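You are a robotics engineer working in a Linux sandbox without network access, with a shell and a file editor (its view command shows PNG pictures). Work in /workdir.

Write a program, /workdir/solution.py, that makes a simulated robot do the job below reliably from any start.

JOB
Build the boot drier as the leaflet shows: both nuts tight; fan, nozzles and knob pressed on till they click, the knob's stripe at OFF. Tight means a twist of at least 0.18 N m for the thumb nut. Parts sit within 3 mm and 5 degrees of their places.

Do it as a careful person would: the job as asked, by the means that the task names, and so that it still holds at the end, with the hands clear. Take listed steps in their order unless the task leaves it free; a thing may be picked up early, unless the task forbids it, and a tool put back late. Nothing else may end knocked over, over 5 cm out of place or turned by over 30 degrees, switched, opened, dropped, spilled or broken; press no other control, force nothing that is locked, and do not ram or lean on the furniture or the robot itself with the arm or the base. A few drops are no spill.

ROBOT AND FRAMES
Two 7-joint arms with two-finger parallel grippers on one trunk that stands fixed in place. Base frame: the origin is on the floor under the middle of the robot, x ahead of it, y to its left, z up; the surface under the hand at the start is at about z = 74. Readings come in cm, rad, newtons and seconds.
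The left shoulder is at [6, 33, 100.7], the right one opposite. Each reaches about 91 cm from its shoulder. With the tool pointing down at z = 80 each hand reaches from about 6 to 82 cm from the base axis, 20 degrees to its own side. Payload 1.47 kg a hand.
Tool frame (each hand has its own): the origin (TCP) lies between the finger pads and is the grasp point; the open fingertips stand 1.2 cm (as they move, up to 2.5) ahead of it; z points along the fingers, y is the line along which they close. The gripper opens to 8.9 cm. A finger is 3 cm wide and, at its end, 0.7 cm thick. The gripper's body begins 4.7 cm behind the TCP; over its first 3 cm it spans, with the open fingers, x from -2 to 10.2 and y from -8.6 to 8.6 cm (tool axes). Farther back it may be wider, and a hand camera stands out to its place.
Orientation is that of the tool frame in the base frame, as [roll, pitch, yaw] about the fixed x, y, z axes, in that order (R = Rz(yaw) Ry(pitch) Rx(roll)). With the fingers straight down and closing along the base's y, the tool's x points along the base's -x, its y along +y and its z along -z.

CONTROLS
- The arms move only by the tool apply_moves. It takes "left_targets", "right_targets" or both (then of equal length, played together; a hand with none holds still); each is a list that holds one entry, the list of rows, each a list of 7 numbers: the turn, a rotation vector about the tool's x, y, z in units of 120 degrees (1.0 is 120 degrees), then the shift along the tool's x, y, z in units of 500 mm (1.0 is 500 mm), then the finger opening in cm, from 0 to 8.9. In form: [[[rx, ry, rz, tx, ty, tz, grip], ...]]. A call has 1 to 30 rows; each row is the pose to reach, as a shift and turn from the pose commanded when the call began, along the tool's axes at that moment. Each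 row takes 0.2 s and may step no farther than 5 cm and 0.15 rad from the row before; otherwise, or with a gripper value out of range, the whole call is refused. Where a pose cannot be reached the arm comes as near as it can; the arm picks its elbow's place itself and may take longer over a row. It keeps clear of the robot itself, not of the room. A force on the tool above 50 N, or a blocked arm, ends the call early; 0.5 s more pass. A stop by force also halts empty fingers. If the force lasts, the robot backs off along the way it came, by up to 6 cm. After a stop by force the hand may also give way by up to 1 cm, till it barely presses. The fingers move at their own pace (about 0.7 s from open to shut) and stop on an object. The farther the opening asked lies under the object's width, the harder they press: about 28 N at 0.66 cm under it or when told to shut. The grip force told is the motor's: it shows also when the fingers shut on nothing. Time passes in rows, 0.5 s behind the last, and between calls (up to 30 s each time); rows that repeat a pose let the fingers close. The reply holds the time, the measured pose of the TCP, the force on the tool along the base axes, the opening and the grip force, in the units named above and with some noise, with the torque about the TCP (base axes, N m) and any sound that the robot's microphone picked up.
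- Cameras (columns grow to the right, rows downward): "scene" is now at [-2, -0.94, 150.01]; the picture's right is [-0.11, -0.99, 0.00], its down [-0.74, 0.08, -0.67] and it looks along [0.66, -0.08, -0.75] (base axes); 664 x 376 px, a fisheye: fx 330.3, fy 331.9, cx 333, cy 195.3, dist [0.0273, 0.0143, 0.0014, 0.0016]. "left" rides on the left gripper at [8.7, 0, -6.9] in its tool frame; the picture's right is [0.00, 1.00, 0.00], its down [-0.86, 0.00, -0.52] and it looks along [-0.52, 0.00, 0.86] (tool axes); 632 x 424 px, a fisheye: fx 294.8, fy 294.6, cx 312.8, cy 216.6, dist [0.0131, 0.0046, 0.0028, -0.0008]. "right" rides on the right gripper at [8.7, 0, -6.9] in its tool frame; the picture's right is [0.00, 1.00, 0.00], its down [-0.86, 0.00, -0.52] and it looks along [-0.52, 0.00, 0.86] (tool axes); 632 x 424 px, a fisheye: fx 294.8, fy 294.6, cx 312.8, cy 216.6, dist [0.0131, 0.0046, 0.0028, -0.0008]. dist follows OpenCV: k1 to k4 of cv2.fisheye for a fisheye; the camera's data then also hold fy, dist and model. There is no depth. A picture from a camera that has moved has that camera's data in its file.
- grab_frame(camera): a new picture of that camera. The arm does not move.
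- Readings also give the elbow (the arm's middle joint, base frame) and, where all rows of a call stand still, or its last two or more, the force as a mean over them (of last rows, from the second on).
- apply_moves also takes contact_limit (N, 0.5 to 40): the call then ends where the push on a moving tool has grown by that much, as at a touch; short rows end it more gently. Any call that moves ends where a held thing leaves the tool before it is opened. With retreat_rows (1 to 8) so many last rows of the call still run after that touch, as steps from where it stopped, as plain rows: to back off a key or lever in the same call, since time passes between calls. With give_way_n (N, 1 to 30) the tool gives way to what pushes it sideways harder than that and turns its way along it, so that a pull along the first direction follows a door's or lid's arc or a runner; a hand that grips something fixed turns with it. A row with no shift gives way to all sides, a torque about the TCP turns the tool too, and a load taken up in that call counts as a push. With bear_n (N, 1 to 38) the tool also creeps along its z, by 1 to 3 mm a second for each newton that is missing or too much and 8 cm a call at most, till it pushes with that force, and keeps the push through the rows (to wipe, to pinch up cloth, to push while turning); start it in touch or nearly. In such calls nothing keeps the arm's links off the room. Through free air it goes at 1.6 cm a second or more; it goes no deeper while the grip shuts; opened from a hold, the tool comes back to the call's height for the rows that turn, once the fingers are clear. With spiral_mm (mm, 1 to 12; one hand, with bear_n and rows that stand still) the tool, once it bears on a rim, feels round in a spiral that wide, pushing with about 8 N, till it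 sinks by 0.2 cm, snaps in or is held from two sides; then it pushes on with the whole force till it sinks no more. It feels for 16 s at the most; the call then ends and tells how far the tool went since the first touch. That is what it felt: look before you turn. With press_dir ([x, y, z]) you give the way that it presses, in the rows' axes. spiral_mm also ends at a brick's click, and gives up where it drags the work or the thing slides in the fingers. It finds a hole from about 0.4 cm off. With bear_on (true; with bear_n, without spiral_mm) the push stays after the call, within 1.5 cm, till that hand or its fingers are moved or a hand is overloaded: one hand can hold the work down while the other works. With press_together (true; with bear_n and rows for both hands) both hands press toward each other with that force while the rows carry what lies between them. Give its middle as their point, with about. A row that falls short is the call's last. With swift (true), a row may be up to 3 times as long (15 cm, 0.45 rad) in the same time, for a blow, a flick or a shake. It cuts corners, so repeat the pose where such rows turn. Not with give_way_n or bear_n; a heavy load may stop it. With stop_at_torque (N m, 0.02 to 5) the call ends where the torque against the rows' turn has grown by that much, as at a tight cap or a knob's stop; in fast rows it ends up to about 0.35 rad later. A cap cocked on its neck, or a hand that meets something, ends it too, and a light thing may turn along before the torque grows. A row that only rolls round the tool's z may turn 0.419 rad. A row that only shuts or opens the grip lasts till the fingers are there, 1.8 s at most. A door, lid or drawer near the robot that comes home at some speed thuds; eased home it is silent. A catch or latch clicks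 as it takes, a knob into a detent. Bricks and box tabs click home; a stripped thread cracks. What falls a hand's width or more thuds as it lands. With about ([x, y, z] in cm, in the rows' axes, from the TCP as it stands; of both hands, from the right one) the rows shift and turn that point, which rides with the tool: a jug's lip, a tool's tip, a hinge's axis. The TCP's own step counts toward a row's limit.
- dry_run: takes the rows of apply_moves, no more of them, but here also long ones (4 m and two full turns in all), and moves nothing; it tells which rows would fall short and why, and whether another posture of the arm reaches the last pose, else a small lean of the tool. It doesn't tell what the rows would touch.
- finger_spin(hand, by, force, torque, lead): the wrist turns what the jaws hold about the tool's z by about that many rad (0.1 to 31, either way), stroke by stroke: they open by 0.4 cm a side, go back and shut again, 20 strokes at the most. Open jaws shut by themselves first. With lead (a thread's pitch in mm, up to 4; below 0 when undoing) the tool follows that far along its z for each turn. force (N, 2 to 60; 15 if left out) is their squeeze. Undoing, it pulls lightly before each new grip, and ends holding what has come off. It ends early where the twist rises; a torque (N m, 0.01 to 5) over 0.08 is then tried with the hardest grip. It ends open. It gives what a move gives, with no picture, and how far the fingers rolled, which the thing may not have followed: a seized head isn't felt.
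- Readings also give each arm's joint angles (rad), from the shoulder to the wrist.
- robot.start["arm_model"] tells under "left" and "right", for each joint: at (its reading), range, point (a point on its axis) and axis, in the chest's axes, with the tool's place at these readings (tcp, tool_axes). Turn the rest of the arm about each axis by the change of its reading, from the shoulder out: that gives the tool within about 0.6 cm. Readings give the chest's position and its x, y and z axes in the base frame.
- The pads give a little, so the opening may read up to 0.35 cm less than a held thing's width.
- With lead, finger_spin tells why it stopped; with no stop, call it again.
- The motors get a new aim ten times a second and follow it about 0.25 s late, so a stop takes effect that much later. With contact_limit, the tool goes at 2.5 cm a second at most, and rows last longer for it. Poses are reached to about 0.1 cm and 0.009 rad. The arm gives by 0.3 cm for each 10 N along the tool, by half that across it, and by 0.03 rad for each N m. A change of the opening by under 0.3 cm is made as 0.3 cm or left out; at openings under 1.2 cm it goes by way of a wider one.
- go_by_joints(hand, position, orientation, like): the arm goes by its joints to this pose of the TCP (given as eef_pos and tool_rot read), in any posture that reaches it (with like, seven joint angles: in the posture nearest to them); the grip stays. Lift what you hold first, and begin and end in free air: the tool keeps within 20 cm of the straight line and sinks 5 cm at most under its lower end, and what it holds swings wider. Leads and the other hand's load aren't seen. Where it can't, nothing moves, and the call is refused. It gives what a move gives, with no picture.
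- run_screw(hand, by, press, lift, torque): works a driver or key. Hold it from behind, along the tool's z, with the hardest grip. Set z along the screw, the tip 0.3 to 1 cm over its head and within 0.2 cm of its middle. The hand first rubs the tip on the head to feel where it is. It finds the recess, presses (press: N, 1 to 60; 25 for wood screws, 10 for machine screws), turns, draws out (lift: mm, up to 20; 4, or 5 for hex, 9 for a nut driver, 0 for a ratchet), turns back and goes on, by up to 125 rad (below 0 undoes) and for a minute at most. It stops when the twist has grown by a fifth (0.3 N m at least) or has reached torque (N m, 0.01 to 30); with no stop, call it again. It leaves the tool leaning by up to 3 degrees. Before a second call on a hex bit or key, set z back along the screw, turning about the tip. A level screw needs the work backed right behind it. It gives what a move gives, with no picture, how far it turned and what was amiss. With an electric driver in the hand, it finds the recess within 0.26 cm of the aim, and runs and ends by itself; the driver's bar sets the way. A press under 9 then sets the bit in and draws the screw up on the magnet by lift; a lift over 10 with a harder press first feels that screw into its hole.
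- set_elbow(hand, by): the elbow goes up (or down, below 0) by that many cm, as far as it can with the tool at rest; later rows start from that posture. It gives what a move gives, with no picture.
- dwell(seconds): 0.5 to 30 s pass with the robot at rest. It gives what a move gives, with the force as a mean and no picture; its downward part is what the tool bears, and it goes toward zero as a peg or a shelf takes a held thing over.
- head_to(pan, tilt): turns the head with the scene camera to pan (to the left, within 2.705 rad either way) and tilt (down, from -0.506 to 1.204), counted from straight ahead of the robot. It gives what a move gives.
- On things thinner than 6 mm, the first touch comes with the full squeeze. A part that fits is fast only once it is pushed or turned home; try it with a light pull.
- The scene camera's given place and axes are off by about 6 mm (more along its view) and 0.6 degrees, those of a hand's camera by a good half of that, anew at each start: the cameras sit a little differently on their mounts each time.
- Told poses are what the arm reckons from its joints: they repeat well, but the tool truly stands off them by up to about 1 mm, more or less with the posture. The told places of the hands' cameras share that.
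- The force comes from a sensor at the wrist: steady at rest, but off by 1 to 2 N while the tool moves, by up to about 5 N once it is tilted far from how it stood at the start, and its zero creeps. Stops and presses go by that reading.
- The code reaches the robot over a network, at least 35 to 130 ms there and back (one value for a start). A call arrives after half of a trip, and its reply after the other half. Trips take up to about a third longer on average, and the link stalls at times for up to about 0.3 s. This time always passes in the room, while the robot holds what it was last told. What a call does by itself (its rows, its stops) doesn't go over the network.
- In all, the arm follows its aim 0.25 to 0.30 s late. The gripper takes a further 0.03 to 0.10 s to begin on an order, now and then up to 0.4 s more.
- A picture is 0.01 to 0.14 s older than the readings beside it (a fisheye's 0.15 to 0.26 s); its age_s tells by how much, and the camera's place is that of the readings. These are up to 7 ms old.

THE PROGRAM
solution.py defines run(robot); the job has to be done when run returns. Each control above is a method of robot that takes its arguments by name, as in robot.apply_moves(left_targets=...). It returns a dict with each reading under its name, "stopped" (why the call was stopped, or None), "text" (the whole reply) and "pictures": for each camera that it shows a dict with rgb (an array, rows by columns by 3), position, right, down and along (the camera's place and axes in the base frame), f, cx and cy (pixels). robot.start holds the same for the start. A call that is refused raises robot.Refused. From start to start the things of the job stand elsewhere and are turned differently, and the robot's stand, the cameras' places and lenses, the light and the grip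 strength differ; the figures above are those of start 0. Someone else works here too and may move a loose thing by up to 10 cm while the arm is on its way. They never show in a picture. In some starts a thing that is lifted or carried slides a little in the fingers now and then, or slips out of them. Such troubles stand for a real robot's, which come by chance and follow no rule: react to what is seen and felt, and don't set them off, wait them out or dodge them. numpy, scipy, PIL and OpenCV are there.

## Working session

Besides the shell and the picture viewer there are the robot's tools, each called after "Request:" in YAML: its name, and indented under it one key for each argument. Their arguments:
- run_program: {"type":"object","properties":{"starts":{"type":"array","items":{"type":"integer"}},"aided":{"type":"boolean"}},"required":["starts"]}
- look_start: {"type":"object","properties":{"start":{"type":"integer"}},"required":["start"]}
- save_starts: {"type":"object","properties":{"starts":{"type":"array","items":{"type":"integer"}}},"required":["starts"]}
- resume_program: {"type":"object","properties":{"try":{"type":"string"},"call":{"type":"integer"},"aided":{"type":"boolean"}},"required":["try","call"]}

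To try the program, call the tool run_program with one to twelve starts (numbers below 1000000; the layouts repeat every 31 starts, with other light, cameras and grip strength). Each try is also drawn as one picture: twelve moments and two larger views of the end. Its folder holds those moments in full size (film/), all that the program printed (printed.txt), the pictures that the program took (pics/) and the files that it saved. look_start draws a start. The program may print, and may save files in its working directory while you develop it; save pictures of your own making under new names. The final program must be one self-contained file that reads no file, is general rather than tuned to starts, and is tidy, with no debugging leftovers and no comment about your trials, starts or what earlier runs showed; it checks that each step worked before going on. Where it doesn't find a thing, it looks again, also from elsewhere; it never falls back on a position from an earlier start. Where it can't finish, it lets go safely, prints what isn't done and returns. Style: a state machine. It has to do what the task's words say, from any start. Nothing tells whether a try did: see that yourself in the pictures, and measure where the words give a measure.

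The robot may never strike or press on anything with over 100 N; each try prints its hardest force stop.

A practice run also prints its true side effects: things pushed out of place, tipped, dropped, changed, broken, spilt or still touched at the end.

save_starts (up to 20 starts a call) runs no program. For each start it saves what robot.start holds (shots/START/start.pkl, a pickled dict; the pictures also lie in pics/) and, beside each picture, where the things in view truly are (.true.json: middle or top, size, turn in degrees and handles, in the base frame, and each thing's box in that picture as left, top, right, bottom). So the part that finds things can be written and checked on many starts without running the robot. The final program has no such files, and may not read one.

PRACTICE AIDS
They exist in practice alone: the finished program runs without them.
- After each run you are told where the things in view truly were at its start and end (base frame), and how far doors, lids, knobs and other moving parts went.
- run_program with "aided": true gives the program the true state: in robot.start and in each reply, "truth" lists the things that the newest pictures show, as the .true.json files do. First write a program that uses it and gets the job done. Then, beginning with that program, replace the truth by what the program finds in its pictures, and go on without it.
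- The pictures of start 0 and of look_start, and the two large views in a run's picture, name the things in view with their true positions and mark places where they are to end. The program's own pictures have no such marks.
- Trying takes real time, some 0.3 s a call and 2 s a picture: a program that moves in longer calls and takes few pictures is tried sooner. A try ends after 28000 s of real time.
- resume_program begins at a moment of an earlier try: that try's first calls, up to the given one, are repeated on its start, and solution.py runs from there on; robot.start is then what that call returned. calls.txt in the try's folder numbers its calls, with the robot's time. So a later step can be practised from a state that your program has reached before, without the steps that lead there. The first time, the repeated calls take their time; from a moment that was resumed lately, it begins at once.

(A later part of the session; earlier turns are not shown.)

Request:
run_program:
  starts: [74,75,76,77,78,79,80,81,82,83,84,85]

```text
start 74: the program ran to its end; ended at 1204 s after 475 calls; force stops 0; side effects: none; picture: runs/024_start74/film.png
truly, at the start (base frame, cm): boot drier base middle [49.3, 6.1, 77.8], turned -91.0 degrees; charcoal filter middle [31.2, 38.6, 77.1], turned -10.0 degrees; charcoal filter middle [35.3, 39.4, 77.1], turned 2.0 degrees; drier cover middle [56.7, 31.9, 77.1], turned -89.0 degrees; short air tube middle [52.0, -13.5, 80.0], turned -90.0 degrees; long air tube middle [59.0, -13.5, 82.5], turned -90.0 degrees; short air tube middle [57.3, -38.6, 79.1], turned 36.0 degrees; long air tube middle [59.0, -20.5, 82.5], turned -90.0 degrees; fan wheel middle [38.8, 27.2, 76.6], turned -88.0 degrees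; thumb nut middle [35.7, -25.2, 75.6], turned 141.0 degrees; thumb nut middle [55.5, -32.1, 75.6], turned 119.0 degrees; air nozzle middle [45.9, -10.4, 76.7], turned -56.0 degrees; air nozzle middle [36.0, -9.8, 76.7], turned 106.0 degrees; air nozzle middle [45.1, -17.0, 76.7], turned 137.0 degrees; air nozzle middle [36.4, -17.0, 76.7], turned 89.0 degrees; timer knob middle [41.3, -36.2, 75.0], turned 64.0 degrees
truly, at the end (base frame, cm): boot drier base middle [49.2, 6.1, 77.8], turned -91.0 degrees; drier cover middle [51.8, 6.2, 81.0], turned -90.0 degrees; short air tube middle [47.7, 11.2, 85.2], turned -154.0 degrees; long air tube middle [56.1, 11.1, 87.7], turned -86.0 degrees; short air tube middle [47.6, 1.2, 85.2], turned 15.0 degrees; long air tube middle [56.0, 1.2, 87.7], turned -94.0 degrees; thumb nut middle [51.8, 15.9, 80.8], turned 164.0 degrees; thumb nut middle [51.6, -3.7, 80.8], turned -55.0 degrees; air nozzle middle [47.6, 1.2, 91.5], turned -63.0 degrees; air nozzle middle [47.7, 11.2, 91.5], turned 128.0 degrees; air nozzle middle [56.0, 1.1, 96.5], turned -64.0 degrees; air nozzle middle [56.1, 11.1, 96.5], turned 62.0 degrees; timer knob middle [41.4, -0.8, 79.0], turned -88.0 degrees; cover board middle [46.9, 35.8, 74.9], turned -88.0 degrees
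The boot drier is built.

start 75: the program ran to its end; ended at 1327 s after 533 calls; force stops 0; side effects: none; picture: runs/024_start75/film.png
truly, at the start (base frame, cm): boot drier base middle [54.7, -7.4, 77.8], turned -87.0 degrees; charcoal filter middle [47.5, 25.0, 77.1], turned 0.0 degrees; charcoal filter middle [39.0, 32.0, 77.1], turned 142.0 degrees; drier cover middle [60.2, 23.1, 77.1], turned 82.0 degrees; short air tube middle [57.0, -28.5, 80.0], turned -90.0 degrees; long air tube middle [64.0, -28.5, 82.5], turned -90.0 degrees; short air tube middle [52.4, -45.1, 80.0], turned 31.0 degrees; long air tube middle [64.0, -35.5, 82.5], turned -90.0 degrees; fan wheel middle [38.8, 11.4, 76.6], turned -152.0 degrees; thumb nut middle [45.2, -46.7, 75.6], turned -131.0 degrees; thumb nut middle [47.1, -53.0, 74.7], turned 55.0 degrees; air nozzle middle [44.3, -21.0, 75.7], turned 86.0 degrees; air nozzle middle [37.5, -25.5, 76.7], turned 51.0 degrees; air nozzle middle [44.4, -29.8, 76.7], turned -74.0 degrees; air nozzle middle [41.0, -35.0, 77.3], turned -90.0 degrees; timer knob middle [46.0, -41.2, 75.9], turned 152.0 degrees
truly, at the end (base frame, cm): boot drier base middle [54.5, -7.6, 77.8], turned -87.0 degrees; drier cover middle [57.1, -7.4, 81.0], turned 93.0 degrees; short air tube middle [52.6, -2.7, 85.2], turned -117.0 degrees; long air tube middle [61.0, -2.2, 87.7], turned -123.0 degrees; short air tube middle [53.1, -12.7, 85.2], turned 9.0 degrees; long air tube middle [61.5, -12.2, 87.7], turned -117.0 degrees; thumb nut middle [56.5, 2.3, 80.8], turned 7.0 degrees; thumb nut middle [57.5, -17.2, 80.8], turned 68.0 degrees; air nozzle middle [61.0, -2.2, 96.5], turned -177.0 degrees; air nozzle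 middle [52.6, -2.7, 91.5], turned 79.0 degrees; air nozzle middle [53.1, -12.7, 91.5], turned -73.0 degrees; air nozzle middle [61.5, -12.2, 96.5], turned 60.0 degrees; timer knob middle [47.1, -14.9, 79.0], turned -88.0 degrees; tube board middle [52.5, -36.0, 75.3], turned -90.0 degrees
Snag in pick: the fingers missed the nut
The boot drier is built.

start 76: the program ran to its end; ended at 1222 s after 556 calls; force stops 0; side effects: none; picture: runs/024_start76/film.png
truly, at the start (base frame, cm): boot drier base middle [54.2, 2.1, 77.8], turned -98.0 degrees; charcoal filter middle [46.1, 39.7, 77.1], turned -22.0 degrees; charcoal filter middle [41.0, 36.2, 77.1], turned -5.0 degrees; drier cover middle [59.6, 30.6, 77.1], turned -95.0 degrees; short air tube middle [57.0, -18.5, 80.0], turned -90.0 degrees; long air tube middle [64.0, -18.5, 82.5], turned -90.0 degrees; short air tube middle [41.4, -22.6, 80.0], turned 175.0 degrees; long air tube middle [64.0, -25.5, 82.5], turned -90.0 degrees; fan wheel middle [39.2, 22.6, 76.6], turned -121.0 degrees; thumb nut middle [58.8, -36.0, 75.6], turned -1.0 degrees; thumb nut middle [48.8, -33.3, 75.6], turned 129.0 degrees; air nozzle middle [51.8, -15.0, 76.7], turned -12.0 degrees; air nozzle middle [42.7, -14.1, 76.7], turned -95.0 degrees; air nozzle middle [50.8, -24.0, 76.7], turned -68.0 degrees; air nozzle middle [41.7, -31.3, 76.7], turned -25.0 degrees; timer knob middle [39.5, -43.6, 75.0], turned -92.0 degrees
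truly, at the end (base frame, cm): boot drier base middle [54.2, 2.1, 77.8], turned -97.0 degrees; drier cover middle [56.8, 1.8, 81.0], turned 83.0 degrees; short air tube middle [57.0, -18.5, 80.0], turned -90.0 degrees; long air tube middle [64.0, -18.5, 82.5], turned -90.0 degrees; short air tube middle [41.4, -22.6, 80.0], turned 175.0 degrees; long air tube middle [64.0, -25.5, 82.5], turned -90.0 degrees; thumb nut middle [58.8, -36.0, 75.6], turned -1.0 degrees; thumb nut middle [48.8, -33.3, 75.6], turned 129.0 degrees; air nozzle middle [56.8, 29.2, 76.7], turned 139.0 degrees; air nozzle middle [42.8, -15.9, 76.7], turned -88.0 degrees; air nozzle middle [50.9, -24.3, 76.7], turned -70.0 degrees; air nozzle middle [42.0, -31.4, 76.7], turned -25.0 degrees; timer knob middle [39.5, -43.6, 75.0], turned -92.0 degrees; cover board middle [52.1, 31.2, 74.9], turned -95.0 degrees; tube board middle [52.5, -26.0, 75.3], turned -90.0 degrees
Snag in drag: there is no way to get at the nut
Snag in drag: there is no way to get at the nut
Snag in drag: there is no way to get at the nut
Snag in drag: there is no way to get at the nut
Snag in drag: there is no way to get at the nut
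Not done: 2 x nut, 1 x knob, 2 x long tube, 2 x short tube, 4 x nozzle

start 77: the program ran to its end; ended at 1382 s after 551 calls; force stops 0; side effects: none; picture: runs/024_start77/film.png
truly, at the start (base frame, cm): boot drier base middle [66.4, 8.5, 77.8], turned -7.0 degrees; charcoal filter middle [62.5, 40.0, 77.1], turned 0.0 degrees; charcoal filter middle [56.0, 40.0, 77.1], turned 0.0 degrees; drier cover middle [74.7, 40.3, 77.1], turned 93.0 degrees; short air tube middle [72.0, -13.5, 80.0], turned -90.0 degrees; long air tube middle [79.0, -13.5, 82.5], turned -90.0 degrees; short air tube middle [65.9, -26.2, 80.0], turned -76.0 degrees; long air tube middle [79.0, -20.5, 82.5], turned -90.0 degrees; fan wheel middle [52.7, 26.6, 76.6], turned 30.0 degrees; thumb nut middle [69.8, -36.9, 74.7], turned 42.0 degrees; thumb nut middle [76.7, -38.1, 74.7], turned -28.0 degrees; air nozzle middle [63.0, -13.0, 77.3], turned -90.0 degrees; air nozzle middle [53.0, -10.6, 76.7], turned 124.0 degrees; air nozzle middle [63.0, -20.0, 77.3], turned -90.0 degrees; air nozzle middle [54.7, -22.5, 76.7], turned 172.0 degrees; timer knob middle [58.5, -37.8, 75.0], turned -111.0 degrees
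truly, at the end (base frame, cm): boot drier base middle [63.0, 9.8, 77.8], turned -1.0 degrees; drier cover middle [63.1, 12.2, 81.0], turned 0.0 degrees; short air tube middle [58.1, 8.1, 85.2], turned -53.0 degrees; long air tube middle [68.1, 16.4, 87.7], turned -32.0 degrees; short air tube middle [68.0, 8.0, 85.2], turned -70.0 degrees; long air tube middle [58.1, 16.5, 87.7], turned -71.0 degrees; thumb nut middle [53.2, 12.4, 80.8], turned 71.0 degrees; thumb nut middle [72.8, 12.2, 80.8], turned -69.0 degrees; air nozzle middle [58.1, 8.1, 91.5], turned 15.0 degrees; air nozzle middle [68.1, 16.4, 96.5], turned 78.0 degrees; air nozzle middle [58.1, 16.5, 96.5], turned 34.0 degrees; air nozzle middle [68.0, 8.0, 91.5], turned -77.0 degrees; timer knob middle [69.9, 2.0, 79.0], turned 0.0 degrees
Snag in carry: the right arm stopped: stopped (right hand): the held thing left the tool; the commanded pose is now the measured one
The boot drier is built.

start 78: the program ran to its end; ended at 1269 s after 484 calls; force stops 0; side effects: none; picture: runs/024_start78/film.png
truly, at the start (base frame, cm): boot drier base middle [52.7, -7.1, 77.8], turned -176.0 degrees; charcoal filter middle [52.5, 25.0, 77.1], turned 0.0 degrees; charcoal filter middle [46.0, 25.0, 77.1], turned 0.0 degrees; drier cover middle [65.0, 21.0, 77.1], turned -90.0 degrees; short air tube middle [41.8, -47.9, 80.0], turned 92.0 degrees; long air tube middle [69.0, -28.5, 82.5], turned -90.0 degrees; short air tube middle [65.9, -52.1, 79.1], turned 117.0 degrees; long air tube middle [69.0, -35.5, 82.5], turned -90.0 degrees; fan wheel middle [49.2, 10.4, 76.6], turned 74.0 degrees; thumb nut middle [59.5, -52.5, 74.7], turned 165.0 degrees; thumb nut middle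 [53.9, -43.3, 75.6], turned 1.0 degrees; air nozzle middle [52.6, -19.2, 75.7], turned 89.0 degrees; air nozzle middle [44.1, -26.8, 76.7], turned -18.0 degrees; air nozzle middle [56.1, -35.0, 76.7], turned -13.0 degrees; air nozzle middle [48.7, -36.5, 76.7], turned 9.0 degrees; timer knob middle [47.2, -46.5, 75.9], turned -66.0 degrees
truly, at the end (base frame, cm): boot drier base middle [52.5, -7.0, 77.8], turned -176.0 degrees; drier cover middle [52.8, -9.5, 81.0], turned 4.0 degrees; short air tube middle [47.5, -5.7, 85.2], turned -41.0 degrees; long air tube middle [48.1, -14.0, 87.7], turned -16.0 degrees; short air tube middle [57.5, -5.0, 85.2], turned 94.0 degrees; long air tube middle [58.1, -13.4, 87.7], turned -114.0 degrees; thumb nut middle [42.9, -10.2, 80.8], turned 136.0 degrees; thumb nut middle [62.4, -8.8, 80.8], turned 1.0 degrees; air nozzle middle [57.5, -5.0, 91.5], turned -146.0 degrees; air nozzle middle [47.5, -5.7, 91.5], turned 80.0 degrees; air nozzle middle [48.1, -14.0, 96.5], turned -98.0 degrees; air nozzle middle [58.1, -13.4, 96.5], turned -98.0 degrees; timer knob middle [45.0, 0.2, 79.0], turned -178.0 degrees; tube board middle [57.5, -36.0, 75.3], turned -90.0 degrees
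The boot drier is built.

start 79: the program ran to its end; ended at 1240 s after 497 calls; force stops 0; side effects: none; picture: runs/024_start79/film.png
truly, at the start (base frame, cm): boot drier base middle [58.1, -7.9, 77.8], turned -84.0 degrees; charcoal filter middle [57.5, 25.0, 77.1], turned 0.0 degrees; charcoal filter middle [51.0, 25.0, 77.1], turned 0.0 degrees; drier cover middle [70.0, 21.0, 77.1], turned -90.0 degrees; short air tube middle [67.0, -28.5, 80.0], turned -90.0 degrees; long air tube middle [74.0, -28.5, 82.5], turned -90.0 degrees; short air tube middle [49.8, -52.1, 79.1], turned -80.0 degrees; long air tube middle [74.0, -35.5, 82.5], turned -90.0 degrees; fan wheel middle [54.0, 12.7, 76.6], turned -90.0 degrees; thumb nut middle [69.8, -50.1, 74.7], turned -24.0 degrees; thumb nut middle [74.7, -45.9, 75.6], turned 89.0 degrees; air nozzle middle [59.7, -28.8, 76.7], turned 108.0 degrees; air nozzle middle [53.4, -26.1, 76.7], turned 146.0 degrees; air nozzle middle [59.2, -40.4, 76.7], turned -122.0 degrees; air nozzle middle [51.0, -35.0, 77.3], turned -90.0 degrees; timer knob middle [61.2, -46.1, 75.9], turned -166.0 degrees
truly, at the end (base frame, cm): boot drier base middle [58.1, -8.0, 77.8], turned -84.0 degrees; drier cover middle [60.6, -7.7, 81.0], turned -84.0 degrees; short air tube middle [56.0, -3.2, 85.2], turned -62.0 degrees; long air tube middle [64.3, -2.4, 87.7], turned -111.0 degrees; short air tube middle [56.9, -13.1, 85.2], turned -90.0 degrees; long air tube middle [65.3, -12.2, 87.7], turned -115.0 degrees; thumb nut middle [61.6, -17.5, 80.8], turned -165.0 degrees; thumb nut middle [59.6, 2.0, 80.8], turned 157.0 degrees; air nozzle middle [56.0, -3.1, 91.5], turned 53.0 degrees; air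 nozzle middle [65.3, -12.3, 96.5], turned -72.0 degrees; air nozzle middle [64.3, -2.4, 96.5], turned 151.0 degrees; air nozzle middle [56.9, -13.1, 91.5], turned -65.0 degrees; timer knob middle [51.1, -15.7, 79.0], turned -84.0 degrees
Snag in carry: the right arm stopped: stopped in row 8 (right hand): the held thing left the tool; the commanded pose is now the measured one
The boot drier is built.

start 80: the program ran to its end; ended at 1528 s after 624 calls; force stops 0; side effects: none; picture: runs/024_start80/film.png
truly, at the start (base frame, cm): boot drier base middle [56.4, -7.6, 77.8], turned -91.0 degrees; charcoal filter middle [57.5, 25.0, 77.1], turned 0.0 degrees; charcoal filter middle [43.4, 23.2, 74.7], turned -167.0 degrees; drier cover middle [70.0, 21.0, 77.1], turned -90.0 degrees; short air tube middle [67.0, -28.5, 80.0], turned -90.0 degrees; long air tube middle [74.0, -28.5, 82.5], turned -90.0 degrees; short air tube middle [68.7, -54.5, 75.4], turned 179.0 degrees; long air tube middle [74.0, -35.5, 82.5], turned -90.0 degrees; fan wheel middle [56.0, 10.6, 76.6], turned 100.0 degrees; thumb nut middle [65.1, -53.1, 74.7], turned 162.0 degrees; thumb nut middle [61.1, -40.8, 75.6], turned 106.0 degrees; air nozzle middle [60.6, -21.5, 75.7], turned 80.0 degrees; air nozzle middle [52.4, -24.2, 76.6], turned 29.0 degrees; air nozzle middle [61.9, -30.6, 76.7], turned 0.0 degrees; air nozzle middle [50.2, -37.4, 76.7], turned 19.0 degrees; timer knob middle [59.9, -52.6, 75.0], turned -26.0 degrees
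truly, at the end (base frame, cm): boot drier base middle [56.4, -7.7, 77.8], turned -91.0 degrees; drier cover middle [58.9, -7.9, 81.0], turned -91.0 degrees; short air tube middle [54.8, -2.8, 85.2], turned -74.0 degrees; long air tube middle [63.2, -2.9, 87.7], turned -106.0 degrees; short air tube middle [54.6, -12.7, 85.2], turned 3.0 degrees; long air tube middle [63.1, -12.9, 87.7], turned -107.0 degrees; thumb nut middle [58.7, -17.6, 80.8], turned 156.0 degrees; thumb nut middle [59.0, 2.0, 80.8], turned 125.0 degrees; air nozzle middle [63.0, -13.0, 96.5], turned -166.0 degrees; air nozzle middle [54.6, -12.7, 91.5], turned -106.0 degrees; air nozzle middle [54.8, -2.8, 91.5], turned 141.0 degrees; air nozzle middle [63.2, -2.9, 96.5], turned 172.0 degrees; timer knob middle [48.5, -14.6, 79.0], turned -90.0 degrees
Snag in insert: the filter doesn't go in
The boot drier is built.

start 81: the program ran to its end; ended at 1510 s after 587 calls; force stops 0; side effects: none; picture: runs/024_start81/film.png
truly, at the start (base frame, cm): boot drier base middle [58.1, 7.8, 77.8], turned -178.0 degrees; charcoal filter middle [57.5, 40.0, 77.1], turned 0.0 degrees; charcoal filter middle [48.2, 47.7, 77.1], turned -30.0 degrees; drier cover middle [70.0, 36.0, 77.1], turned -90.0 degrees; short air tube middle [64.9, -5.3, 78.4], turned 10.0 degrees; long air tube middle [74.0, -13.5, 82.5], turned -90.0 degrees; short air tube middle [62.1, -26.8, 80.0], turned -12.0 degrees; long air tube middle [74.0, -20.5, 82.5], turned -90.0 degrees; fan wheel middle [45.8, 27.0, 76.5], turned -33.0 degrees; thumb nut middle [68.4, -26.2, 75.6], turned 167.0 degrees; thumb nut middle [49.7, -32.9, 75.6], turned -167.0 degrees; air nozzle middle [58.0,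 -13.0, 77.3], turned -90.0 degrees; air nozzle middle [47.2, -11.2, 76.6], turned -136.0 degrees; air nozzle middle [58.0, -20.0, 77.3], turned -90.0 degrees; air nozzle middle [50.8, -23.3, 76.7], turned 23.0 degrees; timer knob middle [55.4, -37.8, 75.0], turned 7.0 degrees
truly, at the end (base frame, cm): boot drier base middle [57.6, 7.6, 77.8], turned -180.0 degrees; drier cover middle [57.7, 5.2, 81.0], turned -180.0 degrees; short air tube middle [52.6, 9.4, 85.2], turned -60.0 degrees; long air tube middle [52.7, 0.9, 87.7], turned -51.0 degrees; short air tube middle [62.6, 9.4, 85.2], turned -86.0 degrees; long air tube middle [62.7, 1.1, 87.7], turned -108.0 degrees; thumb nut middle [67.4, 5.2, 80.8], turned 76.0 degrees; thumb nut middle [47.8, 5.0, 80.8], turned -175.0 degrees; air nozzle middle [52.6, 9.4, 91.5], turned 24.0 degrees; air nozzle middle [62.6, 9.4, 91.5], turned 69.0 degrees; air nozzle middle [52.7, 0.9, 96.5], turned -132.0 degrees; air nozzle middle [62.7, 1.1, 96.5], turned -105.0 degrees; timer knob middle [50.5, 15.2, 79.0], turned -180.0 degrees; cover board middle [62.5, 36.0, 74.9], turned -90.0 degrees
Snag in carry: the right arm stopped: stopped in row 4 (right hand): the held thing left the tool; the commanded pose is now the measured one
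Snag in carry: the right arm stopped: stopped in row 5 (right hand): the held thing left the tool; the commanded pose is now the measured one
The boot drier is built.

start 82: the program ran to its end; ended at 1221 s after 481 calls; force stops 0; side effects: none; picture: runs/024_start82/film.png
truly, at the start (base frame, cm): boot drier base middle [62.4, -0.6, 77.8], turned -7.0 degrees; charcoal filter middle [57.5, 30.0, 77.1], turned 0.0 degrees; charcoal filter middle [48.6, 40.0, 77.0], turned -145.0 degrees; drier cover middle [69.0, 31.5, 77.1], turned -81.0 degrees; short air tube middle [68.0, -14.7, 77.7], turned 178.0 degrees; long air tube middle [74.0, -23.5, 82.5], turned -90.0 degrees; short air tube middle [73.1, -50.9, 75.4], turned -180.0 degrees; long air tube middle [74.0, -30.5, 82.5], turned -90.0 degrees; fan wheel middle [47.3, 16.6, 76.6], turned 101.0 degrees; thumb nut middle [68.5, -48.8, 74.7], turned 83.0 degrees; thumb nut middle [60.5, -44.0, 75.0], turned 109.0 degrees; air nozzle middle [58.0, -23.0, 77.3], turned -90.0 degrees; air nozzle middle [51.0, -23.0, 77.3], turned -90.0 degrees; air nozzle middle [56.8, -30.9, 76.7], turned 66.0 degrees; air nozzle middle [51.0, -30.0, 77.3], turned -90.0 degrees; timer knob middle [50.7, -47.8, 75.0], turned -114.0 degrees
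truly, at the end (base frame, cm): boot drier base middle [59.0, 0.6, 77.8], turned -1.0 degrees; drier cover middle [59.0, 3.1, 81.0], turned 179.0 degrees; short air tube middle [64.0, -1.2, 85.2], turned -151.0 degrees; long air tube middle [64.1, 7.2, 87.7], turned -75.0 degrees; short air tube middle [54.0, -1.0, 85.2], turned 29.0 degrees; long air tube middle [54.1, 7.3, 87.7], turned -61.0 degrees; thumb nut middle [49.2, 3.2, 80.8], turned 141.0 degrees; thumb nut middle [68.8, 2.9, 80.8], turned -169.0 degrees; air nozzle middle [54.0, -1.0, 91.5], turned -76.0 degrees; air nozzle middle [54.1, 7.3, 96.5], turned -126.0 degrees; air nozzle middle [64.1, 7.2, 96.5], turned -150.0 degrees; air nozzle middle [64.0, -1.2, 91.5], turned -147.0 degrees; timer knob middle [65.9, -7.2, 79.0], turned 0.0 degrees
The boot drier is built.

start 83: the program ran to its end; ended at 1307 s after 502 calls; force stops 0; side effects: none; picture: runs/024_start83/film.png
truly, at the start (base frame, cm): boot drier base middle [53.3, -5.1, 77.8], turned -176.0 degrees; charcoal filter middle [54.4, 38.8, 77.1], turned 1.0 degrees; charcoal filter middle [41.5, 36.2, 77.1], turned -16.0 degrees; drier cover middle [67.5, 22.1, 77.1], turned -92.0 degrees; short air tube middle [72.0, -41.6, 80.0], turned -33.0 degrees; long air tube middle [69.2, -22.9, 82.5], turned -87.0 degrees; short air tube middle [52.3, -36.8, 80.0], turned -169.0 degrees; long air tube middle [69.6, -29.9, 82.5], turned -87.0 degrees; fan wheel middle [51.6, 16.4, 76.6], turned 93.0 degrees; thumb nut middle [64.8, -41.7, 75.6], turned -156.0 degrees; thumb nut middle [67.8, -35.6, 75.6], turned -152.0 degrees; air nozzle middle [52.6, -21.3, 76.7], turned -76.0 degrees; air nozzle middle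 [43.8, -21.8, 76.7], turned -93.0 degrees; air nozzle middle [55.6, -26.8, 76.7], turned -112.0 degrees; air nozzle middle [46.6, -30.6, 77.3], turned -87.0 degrees; timer knob middle [46.4, -40.3, 75.9], turned -44.0 degrees
truly, at the end (base frame, cm): boot drier base middle [53.2, -5.2, 77.8], turned -176.0 degrees; drier cover middle [53.4, -7.7, 81.0], turned 3.0 degrees; short air tube middle [58.2, -3.2, 85.2], turned -67.0 degrees; long air tube middle [48.7, -12.2, 87.7], turned -57.0 degrees; short air tube middle [48.2, -3.8, 85.2], turned 63.0 degrees; long air tube middle [58.7, -11.6, 87.7], turned -113.0 degrees; thumb nut middle [63.1, -7.1, 80.8], turned -126.0 degrees; thumb nut middle [43.6, -8.3, 80.8], turned -103.0 degrees; air nozzle middle [48.1, -3.8, 91.5], turned 166.0 degrees; air nozzle middle [58.2, -3.2, 91.5], turned 168.0 degrees; air nozzle middle [48.7, -12.2, 96.5], turned -44.0 degrees; air nozzle middle [58.7, -11.6, 96.5], turned -61.0 degrees; timer knob middle [45.7, 2.0, 79.0], turned -177.0 degrees; tube board middle [58.1, -31.0, 75.3], turned -87.0 degrees
The boot drier is built.

start 84: the program ran to its end; ended at 1295 s after 498 calls; force stops 0; side effects: none; picture: runs/024_start84/film.png
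truly, at the start (base frame, cm): boot drier base middle [64.5, -0.8, 77.8], turned 11.0 degrees; charcoal filter middle [60.2, 22.5, 77.1], turned 2.0 degrees; charcoal filter middle [51.0, 30.0, 77.1], turned 0.0 degrees; drier cover middle [70.0, 26.0, 77.1], turned -90.0 degrees; short air tube middle [66.9, -16.9, 79.1], turned -116.0 degrees; long air tube middle [74.0, -23.5, 82.5], turned -90.0 degrees; short air tube middle [50.4, -47.4, 79.1], turned -125.0 degrees; long air tube middle [74.0, -30.5, 82.5], turned -90.0 degrees; fan wheel middle [54.0, 17.7, 76.6], turned -90.0 degrees; thumb nut middle [73.5, -47.3, 74.7], turned 91.0 degrees; thumb nut middle [65.1, -38.8, 75.6], turned -89.0 degrees; air nozzle middle [58.5, -20.6, 76.7], turned -56.0 degrees; air nozzle middle [47.6, -20.6, 76.7], turned -67.0 degrees; air nozzle middle [59.8, -32.4, 76.7], turned -103.0 degrees; air nozzle middle [51.0, -30.0, 77.3], turned -90.0 degrees; timer knob middle [56.8, -38.0, 75.9], turned -72.0 degrees
truly, at the end (base frame, cm): boot drier base middle [60.0, 0.4, 77.8], turned 15.0 degrees; drier cover middle [59.4, 2.8, 81.0], turned 15.0 degrees; short air tube middle [65.4, 0.1, 85.2], turned -77.0 degrees; long air tube middle [63.2, 8.1, 87.7], turned -71.0 degrees; short air tube middle [55.7, -2.6, 85.2], turned -143.0 degrees; long air tube middle [53.5, 5.6, 87.7], turned -45.0 degrees; thumb nut middle [68.8, 5.4, 80.8], turned 103.0 degrees; thumb nut middle [49.9, 0.3, 80.8], turned -75.0 degrees; air nozzle middle [53.5, 5.5, 96.5], turned 57.0 degrees; air nozzle middle [63.2, 8.2, 96.5], turned 75.0 degrees; air nozzle middle [65.4, 0.1, 91.5], turned -62.0 degrees; air nozzle middle [55.7, -2.6, 91.5], turned -26.0 degrees; timer knob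 middle [68.8, -5.2, 79.0], turned 15.0 degrees
The boot drier is built.

start 85: the program ran to its end; ended at 1347 s after 498 calls; force stops 0; side effects: none; picture: runs/024_start85/film.png
truly, at the start (base frame, cm): boot drier base middle [47.4, -2.6, 77.8], turned 177.0 degrees; charcoal filter middle [47.5, 30.0, 77.1], turned 0.0 degrees; charcoal filter middle [41.0, 30.0, 77.1], turned 0.0 degrees; drier cover middle [60.0, 26.0, 77.1], turned -90.0 degrees; short air tube middle [55.7, -22.4, 80.0], turned -91.0 degrees; long air tube middle [62.7, -22.4, 82.5], turned -91.0 degrees; short air tube middle [61.9, -47.0, 79.1], turned -113.0 degrees; long air tube middle [62.6, -29.4, 82.5], turned -91.0 degrees; fan wheel middle [42.4, 14.9, 76.6], turned 123.0 degrees; thumb nut middle [57.9, -34.4, 75.6], turned 73.0 degrees; thumb nut middle [48.5, -36.9, 75.6], turned -126.0 degrees; air nozzle middle [47.9, -21.1, 76.7], turned 155.0 degrees; air nozzle middle [39.7, -21.7, 77.3], turned -91.0 degrees; air nozzle middle [46.6, -28.7, 77.3], turned -91.0 degrees; air nozzle middle [41.0, -28.9, 76.7], turned -93.0 degrees; timer knob middle [44.4, -48.7, 75.0], turned -2.0 degrees
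truly, at the end (base frame, cm): boot drier base middle [47.3, -2.6, 77.8], turned 176.0 degrees; drier cover middle [47.1, -5.1, 81.0], turned -4.0 degrees; short air tube middle [42.4, -0.6, 85.2], turned 34.0 degrees; long air tube middle [41.9, -8.9, 87.7], turned -57.0 degrees; short air tube middle [52.4, -1.3, 85.2], turned 172.0 degrees; long air tube middle [51.8, -9.7, 87.7], turned -73.0 degrees; thumb nut middle [37.3, -4.4, 80.8], turned 61.0 degrees; thumb nut middle [56.9, -5.8, 80.8], turned -116.0 degrees; air nozzle middle [41.9, -9.0, 96.5], turned -23.0 degrees; air nozzle middle [42.4, -0.6, 91.5], turned -119.0 degrees; air nozzle middle [51.8, -9.7, 96.5], turned -55.0 degrees; air nozzle middle [52.4, -1.3, 91.5], turned 131.0 degrees; timer knob middle [40.8, 5.5, 79.0], turned 177.0 degrees; tube board middle [51.1, -29.8, 75.3], turned -91.0 degrees; cover board middle [52.5, 26.0, 74.9], turned -90.0 degrees
The boot drier is built.
```

```bash
cd /workdir; wc -l src/* solution.py; cat dev/lib.py; cat runs/024_start76/printed.txt | head -50
```

```text
   104 src/00_head.py
   224 src/10_shape.py
    66 src/15_parts.py
    98 src/20_view.py
    89 src/30_fit.py
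   305 src/40_find.py
    71 src/50_kin.py
    85 src/55_holds.py
   147 src/60_site.py
   255 src/65_plan.py
    99 src/70_arm.py
   369 src/80_job.py
  1922 solution.py
  3834 total
import os
os.environ["OMP_NUM_THREADS"]=os.environ["OPENBLAS_NUM_THREADS"]="1"
import pickle,glob,sys,time
for f in sorted(glob.glob('/workdir/src/*.py')): exec(compile(open(f).read(),f,'exec'))
np.set_printoptions(precision=2,suppress=True,linewidth=170)
SURVEYS={int(r.split('start')[1]):r for r in sorted(glob.glob('/workdir/runs/008_*')+glob.glob('/workdir/runs/011_*')+glob.glob('/workdir/runs/012_*'))}
NAMES={'boot drier base':'base','charcoal filter':'filter','drier cover':'cover','short air tube':'short tube','long air tube':'long tube','fan wheel':'fan','thumb nut':'nut','air nozzle':'nozzle','timer knob':'knob'}
def shot(f,h):
    d=pickle.load(open(f,'rb')); l=d['last']
    return d['pic'],Pose(l[h+'_eef_pos'],Rotation.from_euler('xyz',l[h+'_tool_rot']).as_matrix()),l[h+'_gripper_width']
def survey(n):
    V=[];cal={}
    for h in HANDS:
        S=[shot(f,h) for f in sorted(glob.glob(f'{SURVEYS[n]}/{h[0]}_*.pkl'))]; cal[h]=calibrate(S); V+=[View(*s,*cal[h]) for s in S]
    return V,cal
def truths(n): return [(NAMES[t['name']],np.array(t['centre']),t['yaw'],t['tilt']) for t in pickle.load(open(f'/workdir/shots/{n%31}/all.pkl','rb')) if t['name'] in NAMES]
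PAL=np.array([(80,130,170),(50,70,110),(0,128,255),(0,255,255),(0,0,255),(200,180,0),(0,255,0),(255,255,255),(150,150,150),(50,50,50),(120,0,120)],np.uint8)
def overlay(v,things,zoom=2,box=None,gam=.75,at=None):
    im=(255*(v.rgb[...,::-1]/255.)**gam).astype(np.uint8); im=cv2.resize(im,None,fx=zoom,fy=zoom,interpolation=cv2.INTER_CUBIC)
    for th in things:
        W=th.pose.out(th.shape.edges(th.pose.into(v.camera.p))[0]); W=W[v.shows(W,[o for o in things if o is not th and 'board' not in o.kind])]
        for p in (v.pixels(W)+.5)*zoom-.5: cv2.circle(im,(int(p[0]*16),int(p[1]*16)),12,(255,0,255),-1,cv2.LINE_AA,4)
    if box:
        c=(v.pixels(things[0].middle if at is None else np.array(at,float))+.5)*zoom; im=cv2.getRectSubPix(im,box,(float(c[0]),float(c[1])))
    return im
import io,zlib
class _U(pickle.Unpickler):
    def persistent_load(s,p): return None if p[0]=='robot' else SHAPES[p[1]] if p[0]=='shape' else globals()[p[1]]
def undump(f):
    o=_U(io.BytesIO(zlib.decompress(open(f,'rb').read()))).load()
    if isinstance(o,Job) and 'goal' in o.__dict__:
        for s in o.site.seats: s.fast=s.__dict__['done']
        if o.move and o.move.seat:
            inv=o.move.seat.pose.inverse(); g=inv@o.move.goal; o.move=o.move._replace(goal=Pose(LEAFLET[o.move.seat.kind].rest*UP,level(0*UP,g.yaw).R)); o.tries=0
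    return o
def rundir(r): return r if '/' in r else glob.glob(f'/workdir/runs/{r}')[0]
def loadview(r,n,holding=False):
    r=rundir(r); d=undump(f'{r}/v{n:04d}.pk'); vs=sorted(glob.glob(r+'/v*.pk')); f=sorted(glob.glob(r+'/pics/*.png'),key=lambda f:int(os.path.basename(f).split('_')[0]))[-len(vs):][vs.index(f'{r}/v{n:04d}.pk')]
    pic={**d['pic'],'rgb':cv2.imread(f)[...,::-1].copy()}
    v=View(pic,d['tool'],d['opening']-0.2*holding,*(d['camera'] or loadstate(r,60).arms[HANDS.index(d['hand'])].camera)); v.d=d; v.pic=pic; return v
def loadstate(r,n):
    """the last state saved at or before call n"""
    fs=[f for f in glob.glob(rundir(r)+'/s0*.pk')+glob.glob(rundir(r)+'/s1*.pk') if int(os.path.basename(f)[1:5])<=n]
    return undump(max(fs,key=lambda f:(int(os.path.basename(f)[1:5]),'choose' not in f)))
def tile(ims,cols,name='a'):
    h,w=max(i.shape[0] for i in ims),max(i.shape[1] for i in ims); rows=-(-len(ims)//cols); o=np.zeros((rows*h,cols*w,3),np.uint8)
    for k,i in enumerate(ims): o[k//cols*h:k//cols*h+i.shape[0],k%cols*w:k%cols*w+i.shape[1]]=i
    cv2.imwrite(f'/workdir/pics/{name}.png',o)

def viewnums(r,a=0,b=9999): return [n for n in sorted(int(f[-7:-3]) for f in glob.glob(rundir(r)+'/v*.pk')) if a<=n<=b]
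def runsurvey(r):
    V=[];ns=viewnums(r)[:12]
    for h in HANDS:
        W=[v for v in (loadview(r,n) for n in ns) if v.d['hand']==h and v.tool.p[2]>103]; S=[(v.pic,v.tool,v.d['opening']) for v in W]; cal=calibrate(S); V+=[View(*s,*cal) for s in S]
    return V
def score(site,n):
    TR=truths(n); out=[]; worst=0
    for t in [site.base]+site.loose:
        c=t.pose.out((0,-2.5,3.8)) if t.kind=='base' else t.middle
        k,p,y,tilt=min((x for x in TR if x[0]==t.kind),key=lambda x:np.linalg.norm(x[1]-c)); e=np.linalg.norm(p-c); mine=np.degrees(angle_between(t.pose.z,UP))
        if t.kind=='filter': mine=min(mine,180-mine); tilt=min(tilt,180-tilt)
        if e>.45 or abs(mine-tilt)>8: out.append(f'{t.kind} at {c} err {e:.2f} tilt {mine:.0f} vs {tilt}')
        else: worst=max(worst,e)
    return f'n={len(site.loose)} worst {worst:.2f} '+'; '.join(out)
import json
def rawshot(r,name,opening=8.87):
    j=json.load(open(f'{r}/pics/{name}.json')); pic={**j,'rgb':cv2.imread(f'{r}/pics/{name}.png')[...,::-1].copy()}
    h=name.split('_')[1]; j0=json.load(open(f'{r}/pics/000_{h}.json'))
    R=np.transpose([[0,1,0],[-0.856,0,-0.517],[-0.517,0,0.856]]); m=Pose((8.7,0,-6.9),turn(turn_vector(R)))
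    if hasattr(rawshot,'mount'): m=rawshot.mount[h]
    return pic,told_camera(j)@m.inverse(),opening
def rawrun(r):
    """mounts and calibration of a run that had no hooks"""
    r=rundir(r); n=int(r.split('start')[-1]); st=pickle.load(open(f'/workdir/shots/{n}/start.pkl','rb')); rawshot.mount={}; cal={}
    for h in HANDS:
        tool=Pose(st[h+'_eef_pos'],Rotation.from_euler('xyz',st[h+'_tool_rot']).as_matrix())
        rawshot.mount[h]=tool.inverse()@told_camera(st['pictures'][h])
    names=[os.path.basename(f)[:-4] for f in sorted(glob.glob(r+'/pics/*.png'),key=lambda f:int(os.path.basename(f).split('_')[0]))][3:]
    first={h:[x for x in names[:12] if h in x] for h in HANDS}
    for h in HANDS: cal[h]=calibrate([rawshot(r,x) for x in first[h]])
    return r,names,lambda name,opening=8.87: View(*rawshot(r,name,opening),*cal[name.split('_')[1]])
Snag in drag: there is no way to get at the nut
Snag in drag: there is no way to get at the nut
Snag in drag: there is no way to get at the nut
Snag in drag: there is no way to get at the nut
Snag in drag: there is no way to get at the nut
Not done: 2 x nut, 1 x knob, 2 x long tube, 2 x short tube, 4 x nozzle
```

View /workdir/runs/024_start76/film.png

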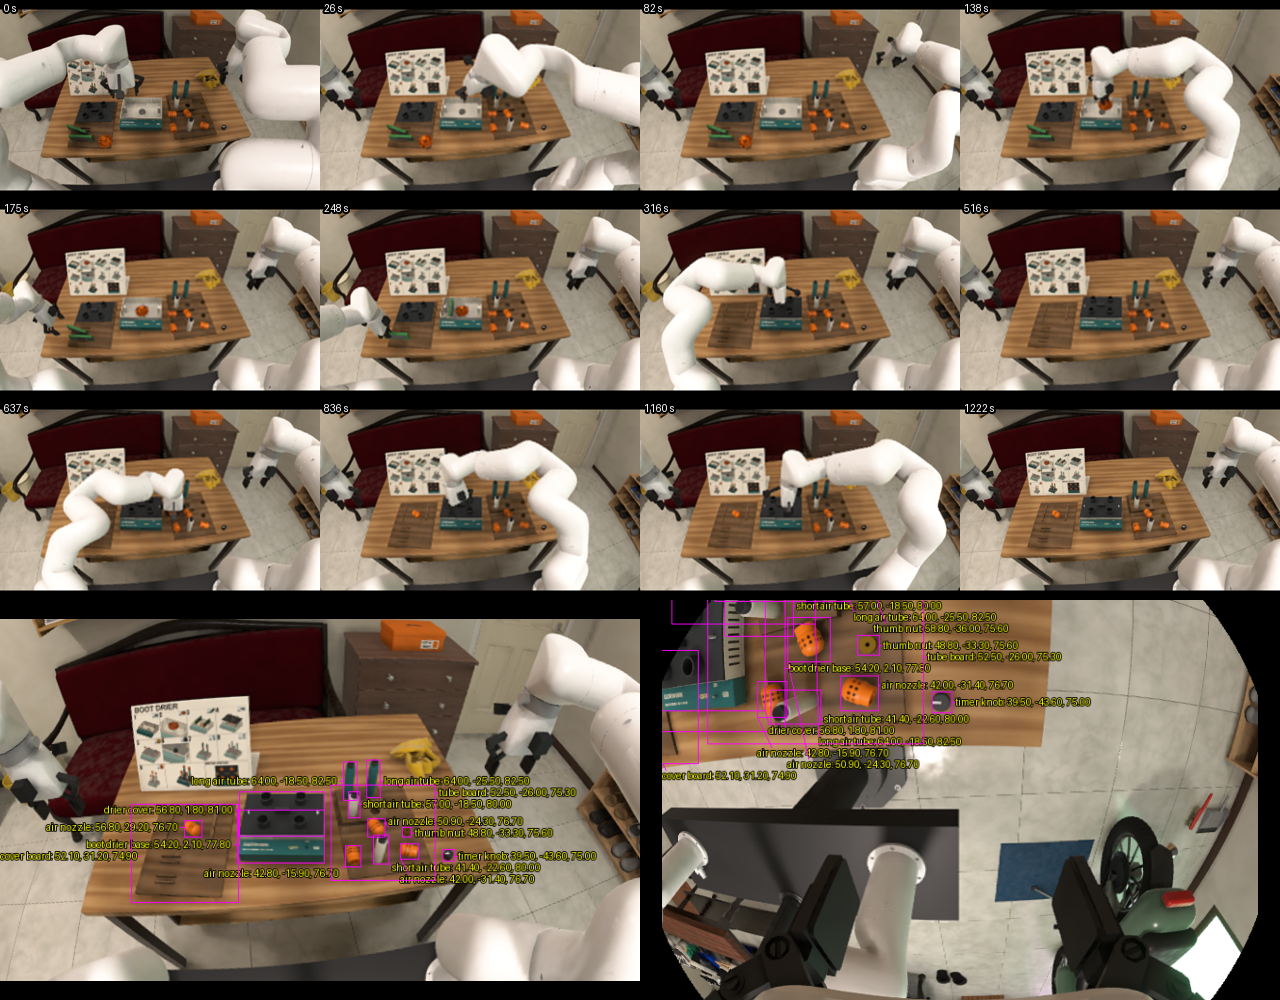

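Request:
save_starts:
  starts: [76]

```text
shots/76: start.pkl, pics/000_scene.true.json, pics/000_right.true.json, pics/000_left.true.json
```

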